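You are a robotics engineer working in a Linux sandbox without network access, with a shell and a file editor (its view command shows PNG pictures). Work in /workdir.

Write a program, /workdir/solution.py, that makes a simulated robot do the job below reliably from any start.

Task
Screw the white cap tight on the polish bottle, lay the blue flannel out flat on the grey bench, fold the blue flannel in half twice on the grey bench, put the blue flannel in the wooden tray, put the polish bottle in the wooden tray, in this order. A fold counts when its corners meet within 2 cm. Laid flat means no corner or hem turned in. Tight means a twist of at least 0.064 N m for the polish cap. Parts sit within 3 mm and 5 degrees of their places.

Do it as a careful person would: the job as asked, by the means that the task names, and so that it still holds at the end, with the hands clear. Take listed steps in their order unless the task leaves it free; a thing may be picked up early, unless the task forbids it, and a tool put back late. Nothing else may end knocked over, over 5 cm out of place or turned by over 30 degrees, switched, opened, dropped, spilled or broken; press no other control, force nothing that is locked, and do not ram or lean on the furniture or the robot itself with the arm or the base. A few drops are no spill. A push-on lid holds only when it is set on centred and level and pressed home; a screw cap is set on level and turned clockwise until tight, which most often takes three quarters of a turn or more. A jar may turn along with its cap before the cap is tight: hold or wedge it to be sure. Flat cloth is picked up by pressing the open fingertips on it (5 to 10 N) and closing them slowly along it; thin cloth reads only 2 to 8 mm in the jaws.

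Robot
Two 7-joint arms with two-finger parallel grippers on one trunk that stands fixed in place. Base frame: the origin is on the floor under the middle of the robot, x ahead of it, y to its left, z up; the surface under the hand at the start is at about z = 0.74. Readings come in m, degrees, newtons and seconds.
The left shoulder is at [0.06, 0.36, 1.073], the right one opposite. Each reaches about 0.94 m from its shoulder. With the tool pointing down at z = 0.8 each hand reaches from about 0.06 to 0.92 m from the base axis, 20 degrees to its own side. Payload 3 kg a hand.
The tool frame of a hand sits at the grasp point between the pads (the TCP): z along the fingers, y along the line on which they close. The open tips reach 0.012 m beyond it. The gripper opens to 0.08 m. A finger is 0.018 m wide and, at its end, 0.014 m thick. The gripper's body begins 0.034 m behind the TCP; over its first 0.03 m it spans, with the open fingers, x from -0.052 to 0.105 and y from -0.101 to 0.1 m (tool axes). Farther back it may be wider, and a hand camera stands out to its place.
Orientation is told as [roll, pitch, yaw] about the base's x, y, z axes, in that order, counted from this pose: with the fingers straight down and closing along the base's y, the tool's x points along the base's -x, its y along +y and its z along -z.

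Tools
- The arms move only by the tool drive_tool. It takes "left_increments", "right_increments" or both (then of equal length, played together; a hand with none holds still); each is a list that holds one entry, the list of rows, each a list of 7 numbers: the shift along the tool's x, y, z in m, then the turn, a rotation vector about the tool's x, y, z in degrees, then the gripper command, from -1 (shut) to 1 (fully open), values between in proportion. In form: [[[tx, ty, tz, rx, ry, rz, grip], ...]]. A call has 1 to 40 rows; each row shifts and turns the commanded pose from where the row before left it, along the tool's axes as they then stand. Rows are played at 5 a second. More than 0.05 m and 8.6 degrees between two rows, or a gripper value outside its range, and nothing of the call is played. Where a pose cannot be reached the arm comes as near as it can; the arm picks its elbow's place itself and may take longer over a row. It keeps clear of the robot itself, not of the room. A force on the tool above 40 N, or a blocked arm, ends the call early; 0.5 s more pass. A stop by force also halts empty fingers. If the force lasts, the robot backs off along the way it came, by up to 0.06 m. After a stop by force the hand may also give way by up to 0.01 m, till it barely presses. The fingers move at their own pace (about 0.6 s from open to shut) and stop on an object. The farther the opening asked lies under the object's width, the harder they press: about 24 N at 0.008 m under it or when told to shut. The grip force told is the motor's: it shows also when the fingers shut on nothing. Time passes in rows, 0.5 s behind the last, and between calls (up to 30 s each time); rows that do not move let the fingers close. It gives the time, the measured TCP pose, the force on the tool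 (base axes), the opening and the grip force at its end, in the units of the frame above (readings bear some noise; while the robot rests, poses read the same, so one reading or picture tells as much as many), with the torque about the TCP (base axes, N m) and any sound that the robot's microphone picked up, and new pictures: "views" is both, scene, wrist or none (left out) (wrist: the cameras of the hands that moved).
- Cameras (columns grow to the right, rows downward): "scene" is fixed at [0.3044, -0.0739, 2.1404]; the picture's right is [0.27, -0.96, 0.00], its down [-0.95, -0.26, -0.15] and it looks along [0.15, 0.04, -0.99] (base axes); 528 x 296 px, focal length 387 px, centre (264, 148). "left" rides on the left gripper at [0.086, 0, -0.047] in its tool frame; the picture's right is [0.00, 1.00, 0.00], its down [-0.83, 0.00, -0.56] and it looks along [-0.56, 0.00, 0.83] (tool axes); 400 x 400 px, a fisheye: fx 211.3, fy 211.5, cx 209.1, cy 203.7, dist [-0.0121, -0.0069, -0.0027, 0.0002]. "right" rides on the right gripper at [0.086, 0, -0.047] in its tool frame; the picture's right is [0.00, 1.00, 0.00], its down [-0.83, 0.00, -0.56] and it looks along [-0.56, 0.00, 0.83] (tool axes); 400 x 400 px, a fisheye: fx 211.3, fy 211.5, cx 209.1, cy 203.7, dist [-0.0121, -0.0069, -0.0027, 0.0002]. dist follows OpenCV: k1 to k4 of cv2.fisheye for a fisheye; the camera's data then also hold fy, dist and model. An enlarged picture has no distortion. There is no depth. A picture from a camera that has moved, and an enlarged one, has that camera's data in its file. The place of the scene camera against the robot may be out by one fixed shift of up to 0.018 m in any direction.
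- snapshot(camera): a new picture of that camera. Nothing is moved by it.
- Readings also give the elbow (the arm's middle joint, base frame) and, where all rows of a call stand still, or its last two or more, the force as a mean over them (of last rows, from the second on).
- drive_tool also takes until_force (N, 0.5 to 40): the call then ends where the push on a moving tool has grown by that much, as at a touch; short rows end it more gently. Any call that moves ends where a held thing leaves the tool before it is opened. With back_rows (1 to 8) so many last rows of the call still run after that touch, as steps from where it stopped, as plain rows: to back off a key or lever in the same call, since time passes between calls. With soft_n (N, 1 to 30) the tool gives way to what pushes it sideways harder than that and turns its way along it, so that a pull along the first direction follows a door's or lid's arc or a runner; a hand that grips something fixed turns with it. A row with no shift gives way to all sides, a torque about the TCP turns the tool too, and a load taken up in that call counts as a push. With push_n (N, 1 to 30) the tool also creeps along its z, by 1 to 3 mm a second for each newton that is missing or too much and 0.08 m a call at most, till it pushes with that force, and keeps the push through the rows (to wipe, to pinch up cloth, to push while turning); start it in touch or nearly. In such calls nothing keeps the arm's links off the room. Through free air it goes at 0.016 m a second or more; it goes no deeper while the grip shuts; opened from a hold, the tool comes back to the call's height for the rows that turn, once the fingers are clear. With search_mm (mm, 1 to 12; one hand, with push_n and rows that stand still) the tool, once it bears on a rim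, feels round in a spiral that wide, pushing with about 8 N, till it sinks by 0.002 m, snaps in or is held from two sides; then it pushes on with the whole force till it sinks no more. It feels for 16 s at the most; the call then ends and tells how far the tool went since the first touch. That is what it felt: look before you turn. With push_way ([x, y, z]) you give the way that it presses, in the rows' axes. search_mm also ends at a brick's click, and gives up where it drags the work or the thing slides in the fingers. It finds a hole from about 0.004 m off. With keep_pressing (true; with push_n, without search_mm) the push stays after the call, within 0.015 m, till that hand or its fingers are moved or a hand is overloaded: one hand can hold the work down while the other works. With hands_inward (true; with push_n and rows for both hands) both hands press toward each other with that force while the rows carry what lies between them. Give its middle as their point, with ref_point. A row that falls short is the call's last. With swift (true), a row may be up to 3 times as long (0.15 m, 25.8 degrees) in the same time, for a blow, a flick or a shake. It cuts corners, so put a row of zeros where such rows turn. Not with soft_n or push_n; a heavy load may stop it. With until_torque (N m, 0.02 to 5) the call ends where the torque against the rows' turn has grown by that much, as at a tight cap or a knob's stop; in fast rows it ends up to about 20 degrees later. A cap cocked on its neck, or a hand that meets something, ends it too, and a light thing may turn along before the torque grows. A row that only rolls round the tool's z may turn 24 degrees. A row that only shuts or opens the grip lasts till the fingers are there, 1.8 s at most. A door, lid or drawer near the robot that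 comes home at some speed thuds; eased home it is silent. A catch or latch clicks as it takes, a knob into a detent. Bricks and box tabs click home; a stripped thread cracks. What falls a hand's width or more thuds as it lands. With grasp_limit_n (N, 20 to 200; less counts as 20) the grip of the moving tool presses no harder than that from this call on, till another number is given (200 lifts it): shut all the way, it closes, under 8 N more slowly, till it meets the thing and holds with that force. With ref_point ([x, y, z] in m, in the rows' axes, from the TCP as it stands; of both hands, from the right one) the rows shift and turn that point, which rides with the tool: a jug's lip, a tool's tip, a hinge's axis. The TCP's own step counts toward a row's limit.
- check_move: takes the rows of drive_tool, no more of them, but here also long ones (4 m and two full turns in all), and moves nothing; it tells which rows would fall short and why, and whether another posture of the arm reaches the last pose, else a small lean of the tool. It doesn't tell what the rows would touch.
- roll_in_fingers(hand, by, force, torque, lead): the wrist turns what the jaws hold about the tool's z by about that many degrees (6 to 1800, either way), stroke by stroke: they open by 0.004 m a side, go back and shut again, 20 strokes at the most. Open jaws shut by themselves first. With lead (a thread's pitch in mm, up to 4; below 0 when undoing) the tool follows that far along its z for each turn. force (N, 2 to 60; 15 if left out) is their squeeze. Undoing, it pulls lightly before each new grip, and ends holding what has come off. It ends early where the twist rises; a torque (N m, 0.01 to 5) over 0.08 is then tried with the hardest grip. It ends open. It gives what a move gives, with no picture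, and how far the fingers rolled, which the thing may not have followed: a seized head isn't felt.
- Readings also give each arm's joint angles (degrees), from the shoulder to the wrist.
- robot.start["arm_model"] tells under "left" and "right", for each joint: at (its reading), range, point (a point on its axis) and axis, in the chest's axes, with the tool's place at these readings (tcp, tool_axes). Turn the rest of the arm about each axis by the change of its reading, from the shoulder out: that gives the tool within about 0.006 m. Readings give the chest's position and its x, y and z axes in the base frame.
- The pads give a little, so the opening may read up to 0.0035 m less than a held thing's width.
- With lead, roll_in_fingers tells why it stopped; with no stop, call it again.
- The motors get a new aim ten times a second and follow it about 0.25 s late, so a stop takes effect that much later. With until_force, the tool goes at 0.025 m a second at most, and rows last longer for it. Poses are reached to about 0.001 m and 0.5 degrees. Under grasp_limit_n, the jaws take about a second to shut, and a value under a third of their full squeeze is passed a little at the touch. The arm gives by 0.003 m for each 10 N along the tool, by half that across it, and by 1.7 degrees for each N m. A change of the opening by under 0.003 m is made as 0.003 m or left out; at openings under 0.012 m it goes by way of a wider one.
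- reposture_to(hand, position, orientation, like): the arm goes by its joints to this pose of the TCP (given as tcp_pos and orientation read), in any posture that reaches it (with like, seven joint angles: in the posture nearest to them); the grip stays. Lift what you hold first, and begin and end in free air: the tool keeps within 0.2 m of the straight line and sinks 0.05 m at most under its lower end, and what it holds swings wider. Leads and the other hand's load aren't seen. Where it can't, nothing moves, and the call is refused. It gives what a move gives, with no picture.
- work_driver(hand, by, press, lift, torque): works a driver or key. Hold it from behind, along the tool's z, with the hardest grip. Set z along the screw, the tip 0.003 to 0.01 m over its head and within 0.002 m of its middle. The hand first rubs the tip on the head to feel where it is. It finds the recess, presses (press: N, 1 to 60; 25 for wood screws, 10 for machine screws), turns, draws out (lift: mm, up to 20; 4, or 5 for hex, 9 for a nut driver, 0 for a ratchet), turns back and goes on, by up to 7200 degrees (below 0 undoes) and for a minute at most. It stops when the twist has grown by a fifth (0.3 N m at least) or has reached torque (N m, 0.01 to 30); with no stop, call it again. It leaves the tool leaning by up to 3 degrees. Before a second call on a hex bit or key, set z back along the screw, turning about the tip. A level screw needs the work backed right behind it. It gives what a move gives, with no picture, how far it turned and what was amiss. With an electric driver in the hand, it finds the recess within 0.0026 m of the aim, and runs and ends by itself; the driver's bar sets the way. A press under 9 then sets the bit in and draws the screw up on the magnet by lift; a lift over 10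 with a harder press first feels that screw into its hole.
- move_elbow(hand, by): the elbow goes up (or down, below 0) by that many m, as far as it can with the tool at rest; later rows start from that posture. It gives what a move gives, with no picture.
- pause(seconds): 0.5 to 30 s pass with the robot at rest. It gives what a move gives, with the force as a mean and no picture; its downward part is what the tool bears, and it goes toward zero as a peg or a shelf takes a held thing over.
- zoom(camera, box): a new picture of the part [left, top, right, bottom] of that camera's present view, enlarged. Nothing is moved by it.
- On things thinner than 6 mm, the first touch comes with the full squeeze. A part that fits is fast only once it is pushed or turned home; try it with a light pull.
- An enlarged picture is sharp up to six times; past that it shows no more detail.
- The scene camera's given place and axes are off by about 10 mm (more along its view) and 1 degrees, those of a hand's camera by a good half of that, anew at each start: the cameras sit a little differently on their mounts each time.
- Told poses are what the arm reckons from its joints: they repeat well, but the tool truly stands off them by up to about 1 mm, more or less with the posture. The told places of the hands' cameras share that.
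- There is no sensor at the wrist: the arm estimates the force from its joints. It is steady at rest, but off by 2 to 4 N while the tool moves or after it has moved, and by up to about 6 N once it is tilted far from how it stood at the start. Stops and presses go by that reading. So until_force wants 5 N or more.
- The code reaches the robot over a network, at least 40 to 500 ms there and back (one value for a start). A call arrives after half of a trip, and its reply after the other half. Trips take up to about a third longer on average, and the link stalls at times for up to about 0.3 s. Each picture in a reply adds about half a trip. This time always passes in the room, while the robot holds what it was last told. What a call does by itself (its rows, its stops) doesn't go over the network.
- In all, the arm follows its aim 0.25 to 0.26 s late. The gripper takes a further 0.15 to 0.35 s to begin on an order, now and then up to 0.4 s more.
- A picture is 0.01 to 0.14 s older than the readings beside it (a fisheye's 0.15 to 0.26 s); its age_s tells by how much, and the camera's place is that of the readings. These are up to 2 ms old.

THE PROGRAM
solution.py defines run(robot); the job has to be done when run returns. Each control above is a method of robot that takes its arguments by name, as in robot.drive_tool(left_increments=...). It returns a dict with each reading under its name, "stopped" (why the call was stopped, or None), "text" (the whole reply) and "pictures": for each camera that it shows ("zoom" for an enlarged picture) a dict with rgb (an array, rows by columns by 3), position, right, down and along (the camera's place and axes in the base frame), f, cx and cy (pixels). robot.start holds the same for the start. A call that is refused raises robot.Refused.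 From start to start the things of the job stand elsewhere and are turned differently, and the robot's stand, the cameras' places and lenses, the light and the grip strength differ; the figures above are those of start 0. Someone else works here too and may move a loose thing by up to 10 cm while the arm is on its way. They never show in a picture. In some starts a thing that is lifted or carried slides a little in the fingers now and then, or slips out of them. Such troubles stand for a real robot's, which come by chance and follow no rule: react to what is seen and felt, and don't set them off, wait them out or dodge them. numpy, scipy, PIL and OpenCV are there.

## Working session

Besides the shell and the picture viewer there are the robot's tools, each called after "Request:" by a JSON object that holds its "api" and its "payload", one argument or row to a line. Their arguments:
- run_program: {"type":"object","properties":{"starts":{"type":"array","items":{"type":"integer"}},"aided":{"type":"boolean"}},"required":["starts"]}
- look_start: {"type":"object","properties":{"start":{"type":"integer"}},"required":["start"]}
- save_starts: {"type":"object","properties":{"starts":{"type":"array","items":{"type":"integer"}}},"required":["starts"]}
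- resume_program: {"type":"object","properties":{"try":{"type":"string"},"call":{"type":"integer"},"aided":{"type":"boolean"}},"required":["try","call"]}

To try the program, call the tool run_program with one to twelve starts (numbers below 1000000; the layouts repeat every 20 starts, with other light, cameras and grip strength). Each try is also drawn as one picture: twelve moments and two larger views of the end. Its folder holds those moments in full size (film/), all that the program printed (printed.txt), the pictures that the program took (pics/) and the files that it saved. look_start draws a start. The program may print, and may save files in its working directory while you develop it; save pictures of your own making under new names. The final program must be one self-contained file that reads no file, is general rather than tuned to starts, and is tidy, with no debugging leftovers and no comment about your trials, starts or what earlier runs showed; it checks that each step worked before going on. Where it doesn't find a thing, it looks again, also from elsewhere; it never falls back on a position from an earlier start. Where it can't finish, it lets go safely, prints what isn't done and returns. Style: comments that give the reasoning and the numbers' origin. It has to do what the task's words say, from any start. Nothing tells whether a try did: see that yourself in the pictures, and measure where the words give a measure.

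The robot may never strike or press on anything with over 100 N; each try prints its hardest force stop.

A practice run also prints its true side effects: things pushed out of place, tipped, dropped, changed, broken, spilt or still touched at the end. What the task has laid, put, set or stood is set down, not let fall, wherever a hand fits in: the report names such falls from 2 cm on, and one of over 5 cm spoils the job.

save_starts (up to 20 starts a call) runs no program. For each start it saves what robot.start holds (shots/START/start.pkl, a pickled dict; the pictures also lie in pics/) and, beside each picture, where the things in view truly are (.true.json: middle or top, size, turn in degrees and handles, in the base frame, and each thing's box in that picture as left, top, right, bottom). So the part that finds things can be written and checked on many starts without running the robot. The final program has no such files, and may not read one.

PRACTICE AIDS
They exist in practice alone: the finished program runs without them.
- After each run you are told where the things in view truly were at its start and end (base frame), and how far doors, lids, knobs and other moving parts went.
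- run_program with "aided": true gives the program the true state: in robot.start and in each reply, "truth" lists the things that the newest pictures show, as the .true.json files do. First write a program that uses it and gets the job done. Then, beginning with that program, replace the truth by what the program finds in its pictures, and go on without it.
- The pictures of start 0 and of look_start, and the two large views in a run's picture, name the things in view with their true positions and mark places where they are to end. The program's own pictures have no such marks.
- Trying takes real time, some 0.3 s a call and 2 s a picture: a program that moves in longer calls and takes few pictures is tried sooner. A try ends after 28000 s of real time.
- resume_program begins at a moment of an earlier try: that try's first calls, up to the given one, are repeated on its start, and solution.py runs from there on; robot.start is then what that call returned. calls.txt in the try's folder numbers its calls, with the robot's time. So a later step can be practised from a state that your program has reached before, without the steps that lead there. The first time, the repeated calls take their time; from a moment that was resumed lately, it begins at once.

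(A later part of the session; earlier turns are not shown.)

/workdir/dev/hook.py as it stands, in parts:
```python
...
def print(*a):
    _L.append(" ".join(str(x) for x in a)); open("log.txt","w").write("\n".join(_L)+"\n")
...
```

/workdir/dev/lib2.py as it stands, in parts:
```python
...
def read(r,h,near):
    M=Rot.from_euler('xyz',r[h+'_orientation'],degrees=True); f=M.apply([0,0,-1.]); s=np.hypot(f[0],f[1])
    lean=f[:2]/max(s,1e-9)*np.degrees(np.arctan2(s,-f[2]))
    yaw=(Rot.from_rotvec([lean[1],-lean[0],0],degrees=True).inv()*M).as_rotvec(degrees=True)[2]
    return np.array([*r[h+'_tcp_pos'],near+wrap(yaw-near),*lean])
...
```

View /workdir/dev/m.png

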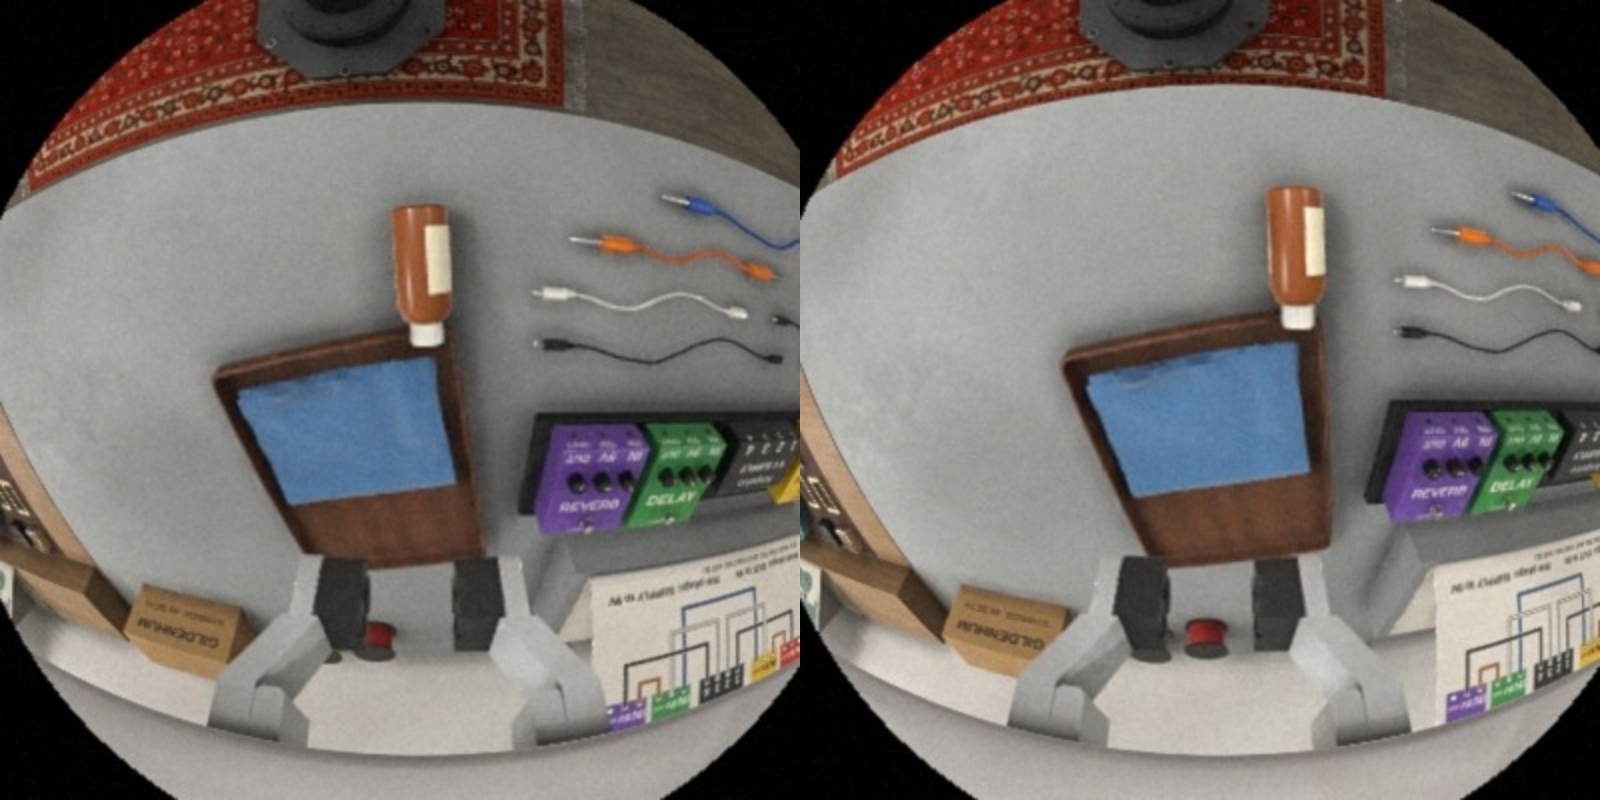

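```bash
cd /workdir; cat dev/st.py; python3 dev/st.py '095*' 'fold_|opened|bent|slid|scoop|tray' 'trouble|outside|twill' | cut -c1-200; cat dev/box.py; cat dev/exp088.py
```

```text
# compact summary: corner offsets (mm) from their mean, and the largest distance
import sys,glob,re,numpy as np,ast
for f in sorted(glob.glob('/workdir/runs/'+sys.argv[1]+'/log.txt'),key=lambda f:int(f.split('start')[-1].split('/')[0])):
    print('==',f.split('/')[-2]); L=open(f).read().split('\n')
    for i,l in enumerate(L):
        m=re.match(r'S (\w+) (\[\[.*\]\]) (\S+) (\S+)',l)
        if m and re.match(sys.argv[2],m[1]):
            C=np.array(ast.literal_eval(m[2]))*1000; D=np.linalg.norm(C[:,None]-C[None],axis=-1); v=lambda d:'(%d,%d)'%tuple(np.round(d[:2]))
            if float(m[3])>0.7: s='sides %d %d %d %d'%(D[0,1],D[1,2],D[2,3],D[3,0])
            elif D.max()>250: s='0-3 %s 1-2 %s'%(v(C[0]-C[3]),v(C[1]-C[2]))
            else: s=' '.join(v(c-C[3]) for c in C[:3])+' at %s MAX %d'%(v(C[3]),D.max())
            print(' %-7s %s top%d z%s %s'%(m[1],m[3],1000*float(m[4])-740,','.join('%d'%z for z in C[:,2]-739.5),s),*re.findall(r' (w\d+\.\d)',L[i-1]))
        elif l.startswith(('FAILED',)) or (l.startswith('#') and len(sys.argv)>3 and re.search(sys.argv[3],l)): print(' ',l[:160])
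        elif 'out of reach,' in l or 'above 40' in l: print(' ',l[:70], l[l.find('(row'):][:90])
== 095_start1040
  # trouble stopped in row 16 (left hand): the held thing left the tool; the commanded pose is now the measured one
 fold_once 0.52 top7 z3,3,1,1 0-3 (-1,8) 1-2 (0,6) w29.7
  # twill 0.0035462458463104613 0.00039676780656963017
 opened  0.27 top17 z2,6,12,1 (-2,6) (-2,5) (-1,3) at (335,-208) MAX 11 w79.9
 bent    0.27 top17 z2,4,6,1 (-2,6) (-2,5) (-2,3) at (335,-208) MAX 6 w34.3
 fold_again 0.27 top17 z2,4,6,1 (-2,6) (-2,5) (-2,3) at (335,-208) MAX 6 w34.3
 slid    0.26 top17 z2,4,6,1 (-7,-1) (-5,-1) (-3,-1) at (432,-336) MAX 7 w79.9
 scoop   0.22 top35 z2,4,6,1 (-6,0) (-5,-1) (-2,-1) at (426,-340) MAX 6 w14.5
 tray    0.26 top25 z8,10,13,6 (-7,0) (-5,-1) (-1,-3) at (489,-80) MAX 8 w20.5
  # outside -0.010815230828497141 [0.161, 0.194, 0.004] [0.004, 0.003, 0.003, 0.008]
== 095_start1041
  # trouble stopped in row 8 (left hand): the force on the tool passed its limit at 40 N (the readings are from after the stop); the commanded pose is now the mea
 fold_once 0.5 top6 z3,4,1,1 0-3 (-1,6) 1-2 (2,6) w29.5
  # twill 0.003767343902071776 0.00047981617067242117
 opened  0.26 top16 z3,5,13,1 (-1,6) (0,4) (-1,0) at (337,-152) MAX 12 w79.4
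 bent    0.26 top16 z3,5,9,1 (-1,6) (0,3) (-2,-1) at (337,-152) MAX 9 w33.7
 fold_again 0.26 top16 z3,5,9,1 (-1,6) (0,3) (-2,-1) at (337,-152) MAX 9 w33.7
 slid    0.26 top16 z3,5,10,1 (-6,-1) (-3,-1) (1,-2) at (499,-343) MAX 9 w80.1
 scoop   0.21 top45 z3,5,10,1 (-5,0) (-3,0) (1,-1) at (495,-344) MAX 9 w7.7
 tray    0.25 top33 z8,9,15,6 (-5,0) (-2,0) (3,-2) at (492,-79) MAX 10 w29.9
  # outside -0.01310059588901201 [0.158, 0.192, 0.007] [0.006, 0.005, 0.004, 0.007]
== 095_start1042
 fold_once 0.51 top11 z1,1,6,8 0-3 (-3,-8) 1-2 (3,-4) w30.2
  # twill 0.003845956599680281 0.00048742444963339305
 opened  0.26 top36 z26,1,6,16 (1,-6) (0,1) (-3,5) at (389,-87) MAX 25 w79.9
 bent    0.26 top18 z15,1,5,7 (-1,-3) (3,0) (-1,4) at (377,-88) MAX 14 w33.7
 fold_again 0.26 top18 z15,1,5,7 (-1,-3) (3,0) (-1,4) at (377,-88) MAX 14 w33.7
 slid    0.26 top17 z15,1,5,8 (3,-1) (0,3) (-4,0) at (603,-278) MAX 14 w79.9
 scoop   0.21 top42 z17,1,5,11 (2,3) (-1,2) (-4,-1) at (613,-290) MAX 16 w6.4
 tray    0.26 top22 z22,6,11,15 (-2,1) (1,-8) (-5,-8) at (623,-19) MAX 18 w30.4
  # outside -0.0033331616312987367 [0.159, 0.199, 0.002] [0.003, 0.001, 0.001, 0.001]
== 095_start1043
  # trouble the cap is not where it was
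 fold_once 0.52 top7 z2,4,1,1 0-3 (-8,6) 1-2 (-2,4) w29.6
  # twill 0.0035434810988985575 0.00023842262958072852
 opened  0.26 top29 z2,11,29,1 (-8,5) (-11,5) (-5,-6) at (441,-70) MAX 29 w80.0
 bent    0.26 top20 z2,4,10,1 (-9,6) (-14,7) (-11,3) at (441,-71) MAX 15 w33.5
 fold_again 0.26 top20 z2,4,10,1 (-9,6) (-14,7) (-11,3) at (441,-71) MAX 15 w33.5
 slid    0.26 top19 z2,4,10,1 (-5,-9) (-6,-14) (-2,-12) at (600,-253) MAX 15 w79.6
 scoop   0.22 top59 z2,4,10,1 (-5,-8) (-5,-15) (-2,-13) at (599,-251) MAX 16 w4.7
 tray    0.26 top34 z7,9,17,6 (-13,12) (-13,7) (-9,7) at (601,-8) MAX 17 w29.6
  # outside -0.010971765092023786 [0.162, 0.204, 0.002] [0.002, 0.007, 0.003, 0.004]
== 095_start1044
  # trouble the jaws do not hold what they should
  # trouble stopped in row 6 (left hand): the held thing left the tool; the commanded pose is now the measured one
  # trouble stopped in row 4 (left hand): the held thing left the tool; the commanded pose is now the measured one
  # trouble the cap does not stand upright
  # trouble stopped in row 3 (left hand): the held thing left the tool; the commanded pose is now the measured one
  # trouble the jaws do not hold what they should
  # trouble the jaws do not hold what they should
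  # trouble the jaws do not hold what they should
  # trouble the bottle is not where it was
  # trouble the bottle is not where it was
  # trouble the bottle is not where it was
  # trouble the bottle is not where it was
  # trouble the bottle is not where it was
  # trouble the bottle is not where it was
  # trouble the bottle is not where it was
  # trouble the bottle is not where it was
  FAILED the cap is not screwed on
== 095_start1045
 fold_once 0.5 top10 z5,3,1,1 0-3 (-4,11) 1-2 (1,5) w30.3
  # twill 0.003382398385357151 0.00037739279225442623
 opened  0.26 top35 z4,14,15,1 (-5,10) (-1,8) (-1,5) at (296,-11) MAX 15 w79.6
 bent    0.26 top16 z3,10,11,1 (-4,9) (-2,8) (-3,5) at (295,-10) MAX 12 w34.3
 fold_again 0.26 top16 z3,10,11,1 (-4,9) (-2,8) (-3,5) at (295,-10) MAX 12 w34.3
 slid    0.26 top16 z3,11,12,1 (-9,-4) (-7,-1) (-4,-3) at (498,-197) MAX 12 w80.0
 scoop   0.22 top43 z4,11,12,1 (-9,-4) (-7,-1) (-4,-3) at (499,-205) MAX 12 w8.5
 tray    0.25 top33 z10,19,20,6 (-8,-1) (-5,1) (-1,-1) at (509,61) MAX 14 w30.3
  # outside -0.010529934688614212 [0.16, 0.195, 0.006] [0.005, 0.005, 0.003, 0.013]
== 095_start1046
 fold_once 0.5 top7 z4,3,1,1 0-3 (-3,9) 1-2 (1,8) w30.0
  # twill 0.003681971179278966 0.0005932967145533401
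 opened  0.25 top35 z5,14,18,1 (-3,9) (-1,5) (-1,1) at (294,-244) MAX 17 w80.0
 bent    0.26 top17 z5,8,13,1 (-3,8) (-3,6) (-4,2) at (290,-243) MAX 12 w34.4
 fold_again 0.26 top17 z5,8,13,1 (-3,8) (-3,6) (-4,2) at (290,-243) MAX 12 w34.4
 slid    0.26 top17 z5,8,13,1 (-8,-3) (-6,-4) (-2,-5) at (412,-431) MAX 13 w79.5
 scoop   0.22 top45 z4,8,13,1 (-8,-4) (-5,-4) (-2,-5) at (411,-433) MAX 13 w7.2
 tray    0.25 top34 z9,16,20,6 (-9,0) (-6,-1) (-3,-1) at (384,-169) MAX 14 w30.5
  # outside -0.007596578641630797 [0.161, 0.192, 0.009] [0.005, 0.001, 0.003, 0.008]
== 095_start1048
 fold_once 0.51 top10 z8,5,1,1 0-3 (-2,3) 1-2 (1,4) w29.7
  # twill 0.0034998606122137164 0.00045015670490350325
 opened  0.26 top19 z3,6,12,1 (-2,3) (-5,3) (-4,-2) at (291,100) MAX 11 w80.0
 bent    0.26 top18 z3,6,10,1 (-2,2) (-5,3) (-5,-2) at (291,101) MAX 10 w33.8
 fold_again 0.26 top18 z3,6,10,1 (-2,2) (-5,3) (-5,-2) at (291,101) MAX 10 w33.8
 slid    0.26 top19 z3,6,11,1 (-2,-2) (-2,-6) (4,-5) at (488,-92) MAX 11 w79.6
 scoop   0.22 top41 z3,6,10,1 (-2,-2) (-3,-6) (3,-6) at (485,-93) MAX 11 w7.1
 tray    0.24 top42 z7,11,16,6 (-4,1) (-4,-3) (1,-1) at (491,175) MAX 10 w29.7
  # outside -0.009457760641472468 [0.161, 0.184, 0.01] [0.0, 0.001, 0.004, 0.011]
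== 095_start1049
 fold_once 0.52 top17 z2,1,1,1 0-3 (-4,-9) 1-2 (34,-14) w30.4
  # twill 0.003008809408605406 0.0004190246504309407
 opened  0.41 top40 z3,8,1,1 0-3 (-7,-19) 1-2 (33,259) w79.7
 bent    0.41 top38 z8,22,1,1 0-3 (-5,-21) 1-2 (51,291) w34.6
 fold_again 0.41 top38 z8,22,1,1 0-3 (-5,-21) 1-2 (51,291) w34.6
  # trouble a fold of the flannel has not come out even
  # trouble stopped in row 16 (right hand): the held thing left the tool; the commanded pose is now the measured one
  # trouble the flannel is not where it was
  FAILED time limit
== 095_start1050
 fold_once 0.51 top8 z8,4,1,1 0-3 (-6,8) 1-2 (0,5) w29.9
  # twill 0.0034593391718634706 0.0004089931738446187
 opened  0.25 top30 z2,6,17,1 (-6,7) (-8,12) (-5,7) at (296,-213) MAX 18 w80.1
 bent    0.26 top19 z2,4,9,1 (-6,7) (-9,12) (-9,10) at (296,-211) MAX 15 w33.7
 fold_again 0.26 top19 z2,4,9,1 (-6,7) (-9,12) (-9,10) at (296,-211) MAX 15 w33.7
 slid    0.26 top19 z2,4,10,1 (-8,-5) (-13,-8) (-10,-8) at (399,-386) MAX 15 w79.7
 scoop   0.22 top48 z2,4,10,1 (-7,-6) (-12,-9) (-10,-9) at (400,-390) MAX 16 w6.6
 tray    0.26 top26 z8,10,17,6 (-11,11) (-17,10) (-17,11) at (420,-137) MAX 23 w19.7
  # outside -0.011436308802305908 [0.162, 0.201, 0.004] [0.003, 0.009, 0.002, 0.002]
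== 095_start1051
  # trouble stopped in row 5 (left hand): the held thing left the tool; the commanded pose is now the measured one
 fold_once 0.51 top11 z6,11,1,1 0-3 (-2,7) 1-2 (0,4) w30.4
  # twill 0.0034050760348721225 0.0005079081084458616
 opened  0.26 top36 z7,9,19,1 (-2,6) (0,6) (0,-4) at (438,-85) MAX 18 w79.9
 bent    0.26 top17 z6,8,8,1 (-3,5) (-1,6) (-4,-1) at (428,-89) MAX 9 w34.4
 fold_again 0.26 top17 z6,8,8,1 (-3,5) (-1,6) (-4,-1) at (428,-89) MAX 9 w34.4
 slid    0.26 top16 z6,7,9,1 (-5,-4) (-5,-2) (3,-5) at (705,-270) MAX 9 w79.6
 scoop   0.22 top36 z6,8,9,1 (-5,-3) (-5,-1) (3,-4) at (708,-280) MAX 9 w14.2
 tray    0.26 top25 z10,12,14,6 (-6,-2) (-5,-1) (3,-4) at (663,-13) MAX 10 w30.4
  # outside -0.010283850614618853 [0.158, 0.202, 0.001] [0.004, 0.006, 0.003, 0.003]
  # trouble stopped in row 5 (left hand): the held thing left the tool; the commanded pose is now the measured one
  # trouble stopped in row 6 (left hand): the held thing left the tool; the commanded pose is now the measured one
  FAILED the bottle is not to be seen
== 095_start1052
 fold_once 0.51 top7 z2,5,1,1 0-3 (-4,6) 1-2 (0,3) w30.4
  # twill 0.0037122632773856617 0.0006852804507772455
 opened  0.25 top31 z2,6,27,1 (-4,6) (-3,18) (-2,8) at (440,-161) MAX 27 w79.9
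 bent    0.26 top20 z2,3,8,1 (-4,5) (-4,16) (-3,15) at (439,-163) MAX 16 w34.0
 fold_again 0.26 top20 z2,3,8,1 (-4,5) (-4,16) (-3,15) at (439,-163) MAX 16 w34.0
 slid    0.26 top21 z2,4,9,1 (-4,-4) (-15,-4) (-14,-4) at (660,-350) MAX 16 w79.9
 scoop   0.22 top35 z2,4,9,1 (-5,-5) (-16,-5) (-15,-5) at (661,-357) MAX 17 w12.9
 tray    0.23 top55 z8,9,13,6 (-13,20) (-24,22) (-24,22) at (643,-63) MAX 33 w30.4
  # outside 0.020463572299562804 [0.164, 0.185, 0.004] [0.008, 0.024, 0.006, 0.011]
 slid    0.23 top55 z8,9,13,6 (-13,20) (-24,22) (-24,22) at (643,-63) MAX 33
  # trouble a finger has come down on the tray's rim
 tray    0.23 top51 z8,9,13,6 (-13,20) (-24,22) (-24,22) at (643,-63) MAX 33 w40.3
  # outside 0.016607028901060805 [0.163, 0.184, 0.006] [0.007, 0.024, 0.005, 0.011]
 slid    0.23 top51 z8,9,13,6 (-13,20) (-24,22) (-24,22) at (643,-63) MAX 33
 scoop   0.19 top70 z17,19,21,14 (-16,17) (-28,17) (-27,10) at (672,-81) MAX 33 w8.3
 tray    0.2 top72 z7,8,12,6 (-14,16) (-25,14) (-23,8) at (655,-85) MAX 28 w20.5
  # outside 0.026968335071680283 [0.164, 0.154, 0.003] [0.007, 0.012, 0.004, 0.01]
 slid    0.2 top72 z7,8,12,6 (-14,16) (-25,14) (-23,8) at (655,-85) MAX 28
 scoop   0.18 top72 z17,19,22,15 (-15,15) (-26,12) (-22,8) at (668,-115) MAX 28 w8.6
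 tray    0.2 top66 z7,8,12,6 (-14,15) (-25,14) (-24,11) at (641,-120) MAX 28 w20.5
  # outside 0.04019912923285349 [0.163, 0.159, 0.003] [0.001, 0.016, 0.003, 0.021]
  FAILED the flannel does not lie in the tray
def sandbox(robot,log):
    """log: the 'cal' line (and the '# mount' error) of the try that is resumed"""
    robot=Spy(robot); arms=Arms(robot); eyes=Eyes(arms)
    eyes.error={LEFT:np.array(log[0])*1e-3,RIGHT:np.array(log[1])*1e-3}; eyes.white={LEFT:np.array(log[2]),RIGHT:np.array(log[3])}
    s=Site.__new__(Site); s.eyes=eyes; s.pictures={}; s.front=log[4]; s.tray=Tray(log[5],log[6]); s.left=s.tray.right-0.02
    return arms,eyes,s,Flannel(arms,eyes,s)
L290=([-1.0,2.9,-3.3,3.3,-1.0,-3.9],[-9.3,-3.0,4.7,2.4,-3.3,0.5],[0.0132,-0.0419],[-0.0011,-0.0221],0.26,(0.544,-0.04),-3)
def report(F,tag):
    sheet=Sheet(F.look()); cloth(tag); print('# sheet', _r([sheet.length, sheet.width, sheet.dent]), _r(sheet.gaps), _r(sheet.corners)); return sheet
L960=([-2.9,4.6,-1.2,0.7,-0.8,-2.7],[3.4,-3.6,0.0,-1.0,-3.1,-4.1],[0.015,-0.0435],[-0.0188,-0.030],0.311,(0.634,-0.013),-12.65)
L961=([3.7,0.4,-2.3,-7.6,0.1,5.3],[1.7,1.4,-1.2,2.3,-5.6,9.4],[0.1119,-0.1136],[0.0421,-0.0911],0.313,(0.621,0.022),2.38)
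L1005=([5.8, 3.9, -4.1, 0.7, 0.0, -2.1],[-5.9, -2.6, 1.7, -1.2, -8.8, 6.6],[-0.012,-0.0001],[-0.0855,0.0139],0.262,(0.633,0.151),-0.03)
L1019=([2.6, 1.8, -4.1, -3.6, -0.5, 1.9],[4.1, 4.7, -6.0, -5.7, 6.4, -8.0],[0.0887,-0.0848],[0.0531,-0.0484],0.362,(0.62,-0.02),-1.14)
L1027=([-3.8,0.7,8.4,-0.9,1.5,0.3],[-6.1,-0.7,9.6,-5.7,-2.8,2.5],[0.0046,-0.0122],[-0.0238,-0.0033],0.309,(0.715,0.011),10.72)
L1023=([-6.0,-2.9,5.4,-7.2,0.3,6.6],[6.0,0.7,-0.8,1.4,14.8,4.5],[0.0049,-0.021],[0.0127,-0.0127],0.409,(0.71,0.105),3.56)
VAR={88:dict(tspan=0.048,d0=0.0054,d1=0.0012,most=5,move=0,tpush=8,stages=[0.048,0.04,0.03,0.02,0.01,0],film=1),
89:dict(tspan=0.06,d0=0.0028,d1=0.002,most=5,move=0.5,tpush=15,stages=[0.045,0.03,0.015,0],film=1),
90:dict(tspan=0.06,d0=0.0028,d1=0.002,most=5,move=0,tpush=15,stages=[0],film=1),
91:dict(lift=1), 92:dict(shift=-0.02),
93:dict(lift=2,arc=[(0.17,0.865),(0.10,0.86),(0.04,0.83),(0.01,0.80)],lead=0.104),
94:dict(F2=1,lift=2,arc=[(0.15,0.83),(0.08,0.83),(0.03,0.815),(0.008,0.795)],lead=0.09),
}
def run(robot):
    arms,eyes,site,F=sandbox(robot,globals().get('L%d'%START,L1027)); n=RUN()
    tray=site.tray; along=SHORT/4+0.025-TRAY[0]/2
    F.middle,F.radius=tray.at(along,-TRAY[1]/2-0.05-LONG/4),0.15
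    V.update(VAR.get(n,VAR[88])); print('# variant',VAR.get(n))
    try:
        sheet=report(F,'slid')
        if V.get('F2'):
            along=LONG/4+0.025-TRAY[0]/2
            F.slide(sheet,tray.at(along,-TRAY[1]/2-0.05-SHORT/4),90); sheet=report(F,'slid')
        F.draw_in(sheet,along)
        sheet=report(F,'tray'); print('# outside',tray.outside(sheet.outline).max(),_r(tray.local(sheet.corners)))
    except Failed as e: print('FAILED',e)
```

```bash
cd /workdir; cat > dev/f2.py <<'E'
import sys,glob,re,numpy as np,ast
rows=[]
for f in sorted(glob.glob('/workdir/runs/'+sys.argv[1]+'/log.txt')):
    L=open(f).read().split('\n'); S=[]
    for i,l in enumerate(L):
        m=re.match(r'S (\w+) (\[\[.*\]\]) (\S+) (\S+)',l)
        if m: S.append((m[1],np.array(ast.literal_eval(m[2]))*1000,float(m[4])*1000-740,i))
    for k,s in enumerate(S):
        if s[0]=='fold_once' and k+6<len(S) and S[k+1][0]=='swept':
            b=next((t for t in S[k:] if t[0]=='bent'),None)
            if b is None: continue
            C0,C1=s[1],S[k+1][1]; i=S[k+1][3]
            w=[re.findall(r' w(\d+\.\d)',L[j]) for j in (i-1,S[k+2][3]-1,S[k+4][3]-1)]
            F=re.findall(r' F(\[.*?\])',L[i-1]); n=sum('shut' in l for l in L[i-4:i])
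            mv=np.linalg.norm((C1-C0)[:,:2],axis=1)
            C=b[1]; lo=C[:,2].argmin()
            D=np.linalg.norm(C[:,None]-C[None],axis=-1).max()
            print(f.split('/')[-2],n,sum(w,[]),F,'moved',mv.round().astype(int),'top',round(S[k+2][2]),'off',[tuple((c-C[lo])[:2].round().astype(int).tolist()) for c in C],round(D))
E
python3 dev/f2.py '08[4-7]*'; python3 dev/f2.py '095*'; ls runs | cut -c1-3 | uniq -c | tail -22 | tr '\n' ' '
```

```text
086_start1005 1 ['8.5', '8.3', '8.3'] ['[0, -1, 7]'] moved [ 9 11 13  9] top 124 off [(-7, 7), (0, 14), (6, -53), (0, 0)] 67
087_start1022 1 ['7.0', '6.7', '6.7'] ['[-1, 0, 7]'] moved [21 17 18 19] top 123 off [(-5, -6), (0, 0), (-5, 4), (-1, 2)] 15
087_start1024 1 ['6.9', '6.8', '6.8'] ['[1, 0, 3]'] moved [14 17 19 13] top 122 off [(-3, 5), (-3, 11), (-6, 7), (0, 0)] 13
087_start1027 1 ['6.5', '6.5', '6.5'] ['[2, 0, 7]'] moved [10 12 14 10] top 122 off [(-4, 4), (-3, 5), (-3, 2), (0, 0)] 13
087_start1029 1 ['7.3', '7.3', '7.3'] ['[0, 1, 7]'] moved [12 15 17 11] top 120 off [(-3, 9), (-2, 9), (-2, 7), (0, 0)] 12
087_start1033 1 ['7.0', '6.9', '6.9'] ['[0, 2, 8]'] moved [11 13 16 10] top 119 off [(-4, 8), (-5, 7), (-5, 4), (0, 0)] 12
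095_start1040 1 ['6.6', '6.6', '6.6'] ['[0, 0, 3]'] moved [13 16 17 12] top 121 off [(-2, 6), (-2, 5), (-2, 3), (0, 0)] 6
095_start1041 1 ['8.1', '7.9', '7.9'] ['[1, 1, 1]'] moved [13 16 18 13] top 120 off [(-1, 6), (0, 3), (-2, -1), (0, 0)] 9
095_start1042 1 ['6.4', '6.4', '6.4'] ['[0, 2, 7]'] moved [16 10 10 12] top 125 off [(-4, -3), (0, 0), (-4, 4), (-3, 0)] 15
095_start1043 1 ['7.4', '7.0', '7.0'] ['[0, 2, 6]'] moved [10 13 16 10] top 120 off [(-9, 6), (-14, 7), (-11, 3), (0, 0)] 16
095_start1045 1 ['6.7', '6.6', '6.6'] ['[2, -2, 7]'] moved [12 13 15 11] top 121 off [(-4, 9), (-2, 8), (-3, 5), (0, 0)] 12
095_start1046 1 ['7.3', '7.2', '7.2'] ['[0, 2, 17]'] moved [15 16 18 14] top 123 off [(-3, 8), (-3, 6), (-4, 2), (0, 0)] 13
095_start1048 1 ['6.4', '6.4', '6.4'] ['[2, -1, 2]'] moved [11 13 15 11] top 120 off [(-2, 2), (-5, 3), (-5, -2), (0, 0)] 10
095_start1049 1 ['2.8', '2.8', '2.8'] ['[-1, -1, 6]'] moved [18 11  6  7] top 120 off [(12, 286), (51, 291), (0, 0), (17, 307)] 307
095_start1050 1 ['7.5', '7.5', '7.5'] ['[-6, -1, 26]'] moved [11 14 15 11] top 122 off [(-6, 7), (-9, 12), (-9, 10), (0, 0)] 16
095_start1051 1 ['7.0', '6.8', '6.8'] ['[-1, -2, 7]'] moved [11 18 16 10] top 122 off [(-3, 5), (-1, 6), (-4, -1), (0, 0)] 9
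095_start1052 1 ['4.6', '4.6', '4.6'] ['[1, 1, 7]'] moved [10 14 17 10] top 120 off [(-4, 5), (-4, 16), (-3, 15), (0, 0)] 17
      1 074       1 075      12 076       1 077       1 078       1 079      12 080       1 081       1 082       1 083       1 084       1 085       1 086      12 087       1 088       1 089       1 090       1 091       1 092       1 093       1 094      12 095 
```

```bash
cd /workdir; for s in 1049 1048 1043; do echo == $s; grep -n -B9 -A3 -m1 'S swept' runs/095_start$s/log.txt | cut -c1-330; done; for s in 1043 1050 1052 1045; do echo == $s; grep -B6 -A6 -m1 'S scoop' runs/095_start$s/log.txt | cut -c1-200; done
```

```text
== 1049
117-100 survey:714 t207+1.7(2) r[0.557, -0.442, 1.115][0, 0, 0] w79.9 F[0, -1, 0] q[-26, -10, 16, 123, 3, 66, -12]  
118-102 survey:714 t213+6.1(6) r[0.657, -0.274, 1.114][0, 0, 180] w79.9 F[0, -2, 1] q[-12, 9, 21, 102, -3, 70, -169]  
119-S flat [[0.408, -0.114, 0.741], [0.398, -0.427, 0.741], [0.787, -0.445, 0.749], [0.797, -0.142, 0.743]] 0.99 0.749 sides [0.313, 0.389, 0.303, 0.39]
120-# mount [-2.4, -3.8, -2.2, -3.5, 15.3, 5.3] 24.3 [[1.0, -2.0], [-6.0, 4.0], [0.0, -4.0], [1.0, 4.0]]
121-104 fold_once:1168 t217+4.5(4) l[0.604, -0.142, 0.949][0, 0, -93] w52.3 F[0, 0, 0] q[14, 51, 44, 73, -35, 70, -34] r[0.59, -0.42, 0.951][0, 0, 87] w51.8 F[0, 0, 0] q[-16, 7, 10, 130, -1, 44, -93]  
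122-105 gather:1129 t219+1.6(2) l[0.603, -0.145, 0.766][0, 0, -93] w52.3 F[0, 1, 0] q[18, 66, 37, 72, -42, 55, -32] r[0.588, -0.42, 0.765][0, 0, 87] w51.8 F[0, 0, 0] q[-16, 31, 8, 129, -12, 21, -85]  
123-106 gather:1131 t221+2.5(4) l[0.604, -0.143, 0.754][0, 0, -93] w52.3 F[0, 1, 1] q[18, 68, 37, 71, -42, 54, -32] stopped in row 10 (left hand): the force on the tool changed by as much as was asked; the commanded pose now l 
124-107 gather:1131 t223+2.1(5) r[0.589, -0.42, 0.754][0, 0, 87] w51.8 F[1, -1, 1] q[-16, 33, 8, 128, -12, 20, -84] stopped in row 8 (right hand): the force on the tool changed by as much as was asked; the commanded pose now l 
125-108 shut:1140 t230+6.4(21) l[0.605, -0.145, 0.754][0, 0, -93] w2.3 F[0, 1, 7] q[18, 68, 36, 70, -42, 55, -31] r[0.589, -0.42, 0.754][0, 0, 87] w2.4 F[1, -1, 6] q[-16, 33, 8, 128, -12, 20, -85]  
126:S swept [[0.43, -0.117, 0.741], [0.425, -0.433, 0.741], [0.773, -0.446, 0.748], [0.78, -0.138, 0.743]] 0.89 0.76 sides [0.316, 0.348, 0.308, 0.351]
127-109 carry:1121 t231+1.4(7) l[0.604, -0.144, 0.771][0, 0, -93] w2.3 F[0, 1, 1] q[18, 66, 37, 71, -42, 56, -32] r[0.588, -0.42, 0.772][0, 0, 87] w2.4 F[-1, 0, 0] q[-17, 30, 9, 129, -12, 22, -85]  
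128-S carry [[0.428, -0.119, 0.741], [0.427, -0.434, 0.741], [0.774, -0.445, 0.748], [0.78, -0.138, 0.743]] 0.9 0.774 sides [0.315, 0.347, 0.307, 0.353]
129-110 carry:1121 t240+8.7(36) l[0.428, -0.145, 0.768][0, 0, -90] w2.3 F[-1, 1, 0] q[19, 49, 36, 106, -44, 40, -9] r[0.428, -0.42, 0.768][0, 0, 90] w2.4 F[-1, 0, 1] q[-15, 17, 3, 158, -12, 5, -90]  
== 1048
137-122 survey:714 t270+1.6(3) r[0.402, -0.201, 1.114][0, 0, 135] w34.3 F[2, 0, -2] q[27, -32, -2, 143, -1, 69, -109]  
138-124 survey:714 t276+6.1(7) r[0.456, -0.014, 1.115][0, 0, -45] w34.3 F[0, -2, -1] q[7, -6, 33, 118, 4, 67, 83]  
139-S flat [[0.298, 0.125, 0.741], [0.287, -0.19, 0.741], [0.678, -0.21, 0.746], [0.689, 0.1, 0.741]] 0.99 0.746 sides [0.315, 0.392, 0.31, 0.392]
140-# mount [-4.9, -1.2, -9.6, -5.7, -4.1, 3.5] 4.1 [[1.0, -5.0], [-5.0, 2.0], [-3.0, -5.0], [-4.0, -2.0]]
141-126 fold_once:1168 t280+4.2(4) l[0.495, 0.093, 0.952][0, 0, -93] w51.5 F[2, 0, -1] q[-4, 4, 36, 134, -3, 43, -59] r[0.478, -0.186, 0.951][0, 0, 87] w52.2 F[0, 0, 0] q[10, -6, 13, 145, 1, 41, -65]  
142-127 gather:1129 t282+1.6(2) l[0.494, 0.093, 0.766][0, 0, -93] w51.5 F[0, 0, 0] q[5, 31, 22, 132, -31, 22, -40] r[0.478, -0.183, 0.765][0, 0, 87] w52.2 F[0, 0, 0] q[13, 24, 7, 144, -13, 13, -54]  
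143-128 gather:1131 t284+2.4(5) l[0.495, 0.094, 0.754][0, 0, -93] w51.5 F[1, 0, 1] q[7, 33, 20, 131, -33, 21, -38] stopped in row 9 (left hand): the force on the tool changed by as much as was asked; the commanded pose now li 
144-129 gather:1131 t286+2.2(6) r[0.479, -0.184, 0.754][0, 0, 87] w52.4 F[0, -3, 1] q[14, 26, 6, 143, -14, 11, -54] stopped in row 8 (right hand): the force on the tool changed by as much as was asked; the commanded pose now l 
145-130 shut:1140 t296+9.2(32) l[0.495, 0.094, 0.753][0, 0, -94] w2.8 F[2, 3, 6] q[7, 33, 20, 131, -33, 20, -38] r[0.479, -0.184, 0.754][0, 0, 87] w2.8 F[0, -1, 6] q[14, 26, 6, 143, -14, 12, -54]  
146:S swept [[0.322, 0.126, 0.741], [0.307, -0.19, 0.741], [0.656, -0.213, 0.744], [0.673, 0.102, 0.741]] 0.9 0.763 sides [0.316, 0.35, 0.315, 0.352]
147-131 carry:1121 t297+1.3(7) l[0.495, 0.094, 0.772][0, 0, -94] w2.8 F[1, -1, -1] q[5, 30, 22, 132, -31, 22, -40] r[0.478, -0.184, 0.771][0, 0, 87] w2.8 F[1, -2, -1] q[12, 23, 8, 144, -13, 14, -54]  
148-S carry [[0.321, 0.127, 0.741], [0.305, -0.189, 0.741], [0.655, -0.213, 0.745], [0.674, 0.102, 0.741]] 0.9 0.776 sides [0.316, 0.351, 0.316, 0.354]
149-132 carry:1121 t306+9.1(39) l[0.344, 0.093, 0.764][0, 0, -90] w2.8 F[1, -1, -1] q[5, 23, 27, 151, -52, 14, -8] r[0.344, -0.185, 0.765][0, 0, 90] w2.8 F[0, 0, -2] q[20, 16, 3, 163, -34, 1, -33]  
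== 1043
131-110 survey:714 t231+2.5(3) r[0.646, -0.384, 1.115][0, 0, 20] w0.0 F[0, 0, 1] q[-5, 5, 3, 106, 0, 69, -22]  
132-112 survey:714 t237+5.9(7) r[0.686, -0.199, 1.115][0, 0, -170] w0.0 F[0, 1, 1] q[-3, 17, 20, 90, -7, 74, -171]  
133-S flat [[0.452, -0.029, 0.741], [0.432, -0.344, 0.741], [0.822, -0.377, 0.747], [0.844, -0.066, 0.742]] 1.0 0.747 sides [0.316, 0.391, 0.312, 0.394]
134-# mount [-1.2, 1.6, -0.4, -5.6, -3.5, -4.1] 1.0 [[2.0, -3.0], [-0.0, 4.0], [-0.0, -3.0], [2.0, -0.0]]
135-114 fold_once:1168 t242+4.4(4) l[0.648, -0.065, 0.95][0, 0, -94] w51.9 F[0, 1, 0] q[4, 49, 46, 78, -36, 69, -40] r[0.627, -0.343, 0.95][0, 0, 86] w51.9 F[0, 2, 2] q[-4, 12, 6, 122, -1, 46, -83]  
136-115 gather:1129 t243+1.7(2) l[0.649, -0.066, 0.765][0, 0, -94] w51.9 F[0, 2, -1] q[8, 64, 38, 77, -44, 53, -38] r[0.628, -0.345, 0.764][0, 0, 86] w51.9 F[0, 1, 0] q[-3, 34, 4, 121, -6, 24, -80]  
137-116 gather:1131 t245+2.1(4) l[0.649, -0.065, 0.755][0, 0, -94] w51.9 F[0, 1, 1] q[9, 65, 38, 76, -44, 53, -38] stopped in row 8 (left hand): the force on the tool changed by as much as was asked; the commanded pose now li 
138-117 gather:1131 t248+2.2(6) r[0.628, -0.344, 0.754][0, 0, 86] w51.9 F[0, 1, 2] q[-3, 36, 4, 121, -6, 24, -80] stopped in row 8 (right hand): the force on the tool changed by as much as was asked; the commanded pose now l 
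139-118 shut:1140 t256+8.8(27) l[0.65, -0.066, 0.754][0, 0, -94] w5.1 F[3, 0, 7] q[9, 65, 37, 76, -44, 52, -38] r[0.629, -0.344, 0.754][0, 0, 86] w4.7 F[0, 0, 7] q[-3, 36, 4, 121, -6, 23, -80]  
140:S swept [[0.477, -0.03, 0.741], [0.455, -0.347, 0.741], [0.804, -0.377, 0.745], [0.826, -0.064, 0.742]] 0.9 0.759 sides [0.318, 0.35, 0.314, 0.351]
141-119 carry:1121 t258+1.4(6) l[0.649, -0.065, 0.77][0, 0, -94] w2.3 F[0, 0, 0] q[8, 64, 38, 78, -43, 53, -38] r[0.628, -0.344, 0.771][0, 0, 86] w2.3 F[0, 2, 0] q[-3, 34, 4, 122, -6, 25, -80]  
142-S carry [[0.474, -0.03, 0.741], [0.452, -0.345, 0.741], [0.803, -0.376, 0.746], [0.825, -0.065, 0.742]] 0.9 0.774 sides [0.316, 0.352, 0.312, 0.353]
143-120 carry:1121 t266+8.7(33) l[0.458, -0.073, 0.773][0, 0, -90] w2.3 F[0, 0, 0] q[8, 45, 38, 114, -46, 37, -13] r[0.458, -0.352, 0.772][0, 0, 90] w2.3 F[-1, 2, 2] q[-3, 18, 3, 154, -5, 8, -85]  
== 1043
S slid [[0.595, -0.262, 0.742], [0.594, -0.267, 0.744], [0.598, -0.265, 0.75], [0.6, -0.253, 0.741]] 0.26 0.759 sides [0.005, 0.007, 0.015, 0.01]
155 scoop:1335 t369+7.2(7) r[0.672, -0.091, 0.82][-2, 0, -2] w59.7 F[-1, 0, 1] q[26, 40, -2, 98, -1, 42, 27]  
156 press:796 t370+1.0(1) r[0.672, -0.092, 0.77][-2, 0, -2] w59.7 F[-1, 1, 2] q[26, 46, -2, 97, -1, 38, 27]  
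157 press:797 t373+2.9(6) r[0.673, -0.091, 0.755][-2, 0, -2] w59.7 F[0, 1, 3] q[26, 48, -2, 96, -1, 37, 27] stopped in row 11 (right hand): the force on the tool changed by as much as was asked; the c
158 sweep:1333 t378+4.6(19) r[0.672, -0.119, 0.755][-5, 0, -1] w4.7 F[-1, 5, 14] q[26, 47, -4, 98, -3, 37, 27]  
159 scoop:1340 t379+1.0(5) r[0.671, -0.123, 0.768][0, 0, -1] w4.7 F[0, 1, 1] q[22, 44, 0, 100, 0, 36, 22]  
S scoop [[0.594, -0.259, 0.742], [0.594, -0.266, 0.744], [0.597, -0.264, 0.75], [0.599, -0.251, 0.741]] 0.22 0.799 sides [0.007, 0.007, 0.016, 0.009]
160 draw_in:1358 t386+7.3(27) r[0.655, 0.149, 0.777][0, 0, 3] w4.7 F[0, 0, 1] q[39, 68, 2, 53, -2, 59, 39]  
S down [[0.588, 0.004, 0.747], [0.588, -0.001, 0.749], [0.591, -0.001, 0.757], [0.6, -0.008, 0.746]] 0.23 0.807 sides [0.005, 0.009, 0.016, 0.017]
161 draw_in:1362 t389+3.0(12) r[0.655, 0.148, 0.879][0, 0, 3] w20.7 F[-1, 1, 0] q[39, 58, 3, 57, -2, 65, 39]  
162 park:231 t394+5.0(4) r[0.384, -0.68, 1.0][0, 0, 3] w20.7 F[0, 1, 1] q[-5, -13, -40, 141, -11, 49, -40]  
163 survey:714 t399+4.4(5) l[0.73, 0.102, 1.115][0, 0, 0] w29.6 F[1, 0, 0] q[-9, 41, 49, 65, -29, 86, 34]  
164 survey:714 t400+1.9(2) l[0.682, 0.1, 1.115][0, 0, 0] w29.6 F[1, 0, 0] q[-18, 32, 55, 82, -26, 80, 37]  
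== 1050
S slid [[0.391, -0.391, 0.742], [0.386, -0.394, 0.744], [0.389, -0.394, 0.75], [0.399, -0.386, 0.741]] 0.26 0.759 sides [0.006, 0.007, 0.016, 0.009]
151 scoop:1335 t344+6.7(7) r[0.482, -0.228, 0.82][-2, 0, -7] w59.8 F[-1, 1, 0] q[-89, -36, 115, 143, 58, 37, -15]  
152 press:796 t345+1.0(1) r[0.48, -0.23, 0.769][-2, 0, -7] w59.8 F[-1, 1, 0] q[-98, -42, 126, 140, 68, 34, -20]  
153 press:797 t347+2.7(7) r[0.482, -0.229, 0.754][-2, 0, -7] w59.8 F[-1, 2, 3] q[-100, -44, 129, 138, 70, 33, -22] stopped in row 11 (right hand): the force on the tool changed by as much as was asked
154 sweep:1333 t352+4.6(22) r[0.479, -0.258, 0.755][-5, 0, -7] w8.3 F[0, 5, 13] q[-100, -44, 128, 140, 70, 32, -24]  
155 scoop:1340 t353+0.7(4) r[0.477, -0.259, 0.77][0, 0, -7] w6.6 F[-1, 1, 1] q[-101, -40, 126, 142, 71, 33, -29]  
S scoop [[0.393, -0.396, 0.742], [0.388, -0.399, 0.744], [0.39, -0.399, 0.75], [0.4, -0.39, 0.741]] 0.22 0.788 sides [0.006, 0.006, 0.016, 0.009]
156 draw_in:1358 t360+7.4(34) r[0.49, 0.013, 0.776][0, 0, -3] w6.6 F[0, 2, -1] q[-87, -52, 128, 116, 61, 45, 6]  
S down [[0.409, -0.125, 0.748], [0.403, -0.127, 0.75], [0.403, -0.126, 0.756], [0.42, -0.137, 0.746]] 0.22 0.793 sides [0.007, 0.006, 0.023, 0.016]
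157 draw_in:1362 t363+2.9(12) r[0.489, 0.013, 0.88][0, 0, -3] w19.7 F[2, 1, -2] q[-78, -42, 116, 120, 50, 51, 12]  
158 survey:714 t366+2.6(4) r[0.559, -0.04, 1.115][0, 0, 0] w19.7 F[1, 3, 0] q[-76, -30, 95, 103, 30, 76, 12]  
159 unwind:215 t370+4.2(4) r[0.559, -0.04, 1.115][0, 0, 0] w19.7 F[0, 1, 0] q[46, 6, -14, 104, 2, 70, 32]  
161 survey:714 t372+1.9(2) r[0.513, -0.037, 1.115][0, 0, 0] w19.7 F[0, 1, 0] q[47, 0, -12, 112, 0, 68, 36]  
== 1052
S slid [[0.656, -0.354, 0.742], [0.645, -0.354, 0.744], [0.646, -0.354, 0.749], [0.66, -0.35, 0.741]] 0.26 0.761 sides [0.011, 0.005, 0.017, 0.006]
162 scoop:1335 t408+7.3(6) r[0.712, -0.181, 0.82][-2, 0, 3] w60.1 F[0, 2, -1] q[9, 42, 7, 96, -10, 43, 19]  
163 press:796 t410+1.2(1) r[0.712, -0.181, 0.77][-2, 0, 2] w60.1 F[0, 0, 1] q[10, 47, 6, 94, -10, 39, 20]  
164 press:797 t412+2.8(5) r[0.714, -0.181, 0.755][-2, 0, 2] w60.1 F[-1, 0, 2] q[10, 49, 6, 93, -11, 38, 21] stopped in row 10 (right hand): the force on the tool changed by as much as was asked; the c
165 sweep:1333 t418+5.4(20) r[0.716, -0.208, 0.754][-5, 0, 2] w12.9 F[-1, 4, 16] q[10, 49, 4, 94, -12, 38, 20]  
166 scoop:1340 t419+0.9(4) r[0.713, -0.211, 0.765][-1, 0, 2] w12.9 F[0, 2, 0] q[7, 47, 7, 96, -9, 38, 16]  
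S scoop [[0.656, -0.362, 0.742], [0.645, -0.362, 0.744], [0.646, -0.362, 0.749], [0.661, -0.357, 0.741]] 0.22 0.775 sides [0.011, 0.005, 0.018, 0.007]
167 draw_in:1358 t426+7.5(34) r[0.691, 0.062, 0.778][0, 0, 5] w12.9 F[0, 0, 1] q[28, 61, 9, 67, -10, 53, 33]  
S down [[0.631, -0.089, 0.748], [0.62, -0.089, 0.749], [0.62, -0.089, 0.753], [0.646, -0.108, 0.746]] 0.24 0.788 sides [0.011, 0.004, 0.033, 0.024]
168 draw_in:1362 t429+3.3(17) r[0.691, 0.062, 0.88][0, 0, 5] w19.8 F[1, 1, -1] q[27, 51, 10, 69, -9, 60, 33]  
169 park:231 t435+5.5(8) r[0.381, -0.68, 1.002][0, 0, 5] w19.8 F[-1, 1, 0] q[-19, -12, -26, 142, -7, 49, -45]  
170 survey:714 t440+4.8(6) l[0.733, 0.036, 1.115][0, 0, 0] w30.4 F[-1, 2, 1] q[10, 45, 31, 50, -21, 90, 33]  
171 survey:714 t442+1.8(3) l[0.722, 0.013, 1.115][0, 0, 0] w30.4 F[0, 0, 1] q[12, 45, 31, 49, -21, 90, 35]  
== 1045
S slid [[0.489, -0.201, 0.743], [0.491, -0.198, 0.751], [0.494, -0.2, 0.752], [0.498, -0.197, 0.741]] 0.26 0.756 sides [0.009, 0.004, 0.012, 0.01]
142 scoop:1335 t410+8.1(8) r[0.571, -0.034, 0.821][-2, 0, -2] w60.0 F[0, 0, 2] q[15, 33, 18, 113, -19, 38, 48]  
143 press:796 t412+1.6(1) r[0.57, -0.033, 0.769][-2, 0, -2] w60.0 F[0, -1, 2] q[17, 40, 15, 111, -21, 33, 50]  
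144 press:797 t415+3.1(6) r[0.57, -0.033, 0.755][-2, 0, -2] w60.0 F[1, -1, 3] q[18, 41, 14, 111, -22, 32, 50] stopped in row 11 (right hand): the force on the tool changed by as much as was asked; the
145 sweep:1333 t420+5.2(17) r[0.571, -0.062, 0.755][-5, 0, -2] w13.3 F[1, 5, 14] q[18, 40, 12, 113, -23, 32, 50]  
146 scoop:1340 t422+1.7(6) r[0.57, -0.064, 0.767][0, 1, -2] w8.5 F[2, 1, 0] q[13, 38, 16, 116, -20, 30, 46]  
S scoop [[0.49, -0.209, 0.744], [0.492, -0.206, 0.751], [0.495, -0.208, 0.752], [0.499, -0.205, 0.741]] 0.22 0.783 sides [0.008, 0.004, 0.012, 0.01]
147 draw_in:1358 t430+7.8(31) r[0.573, 0.208, 0.776][0, 0, 0] w8.5 F[0, -1, 2] q[38, 64, 16, 63, -18, 55, 56]  
S down [[0.501, 0.06, 0.75], [0.504, 0.062, 0.759], [0.508, 0.06, 0.76], [0.51, 0.061, 0.746]] 0.22 0.792 sides [0.01, 0.005, 0.014, 0.01]
148 draw_in:1362 t433+3.3(12) r[0.574, 0.207, 0.879][0, 0, 0] w19.6 F[2, 1, 0] q[36, 54, 20, 66, -18, 63, 56]  
149 park:231 t439+5.4(7) r[0.384, -0.681, 1.0][0, 0, 0] w19.6 F[0, 1, 1] q[-23, -11, -22, 141, -5, 49, -41]  
150 survey:714 t443+4.4(6) l[0.647, 0.158, 1.115][0, 0, 0] w30.3 F[0, 0, 0] q[-10, 13, 33, 97, -8, 72, 24]  
151 survey:714 t445+2.4(4) l[0.6, 0.159, 1.115][0, 0, 0] w30.3 F[1, 0, 0] q[-12, 4, 33, 108, -2, 69, 22]  
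```

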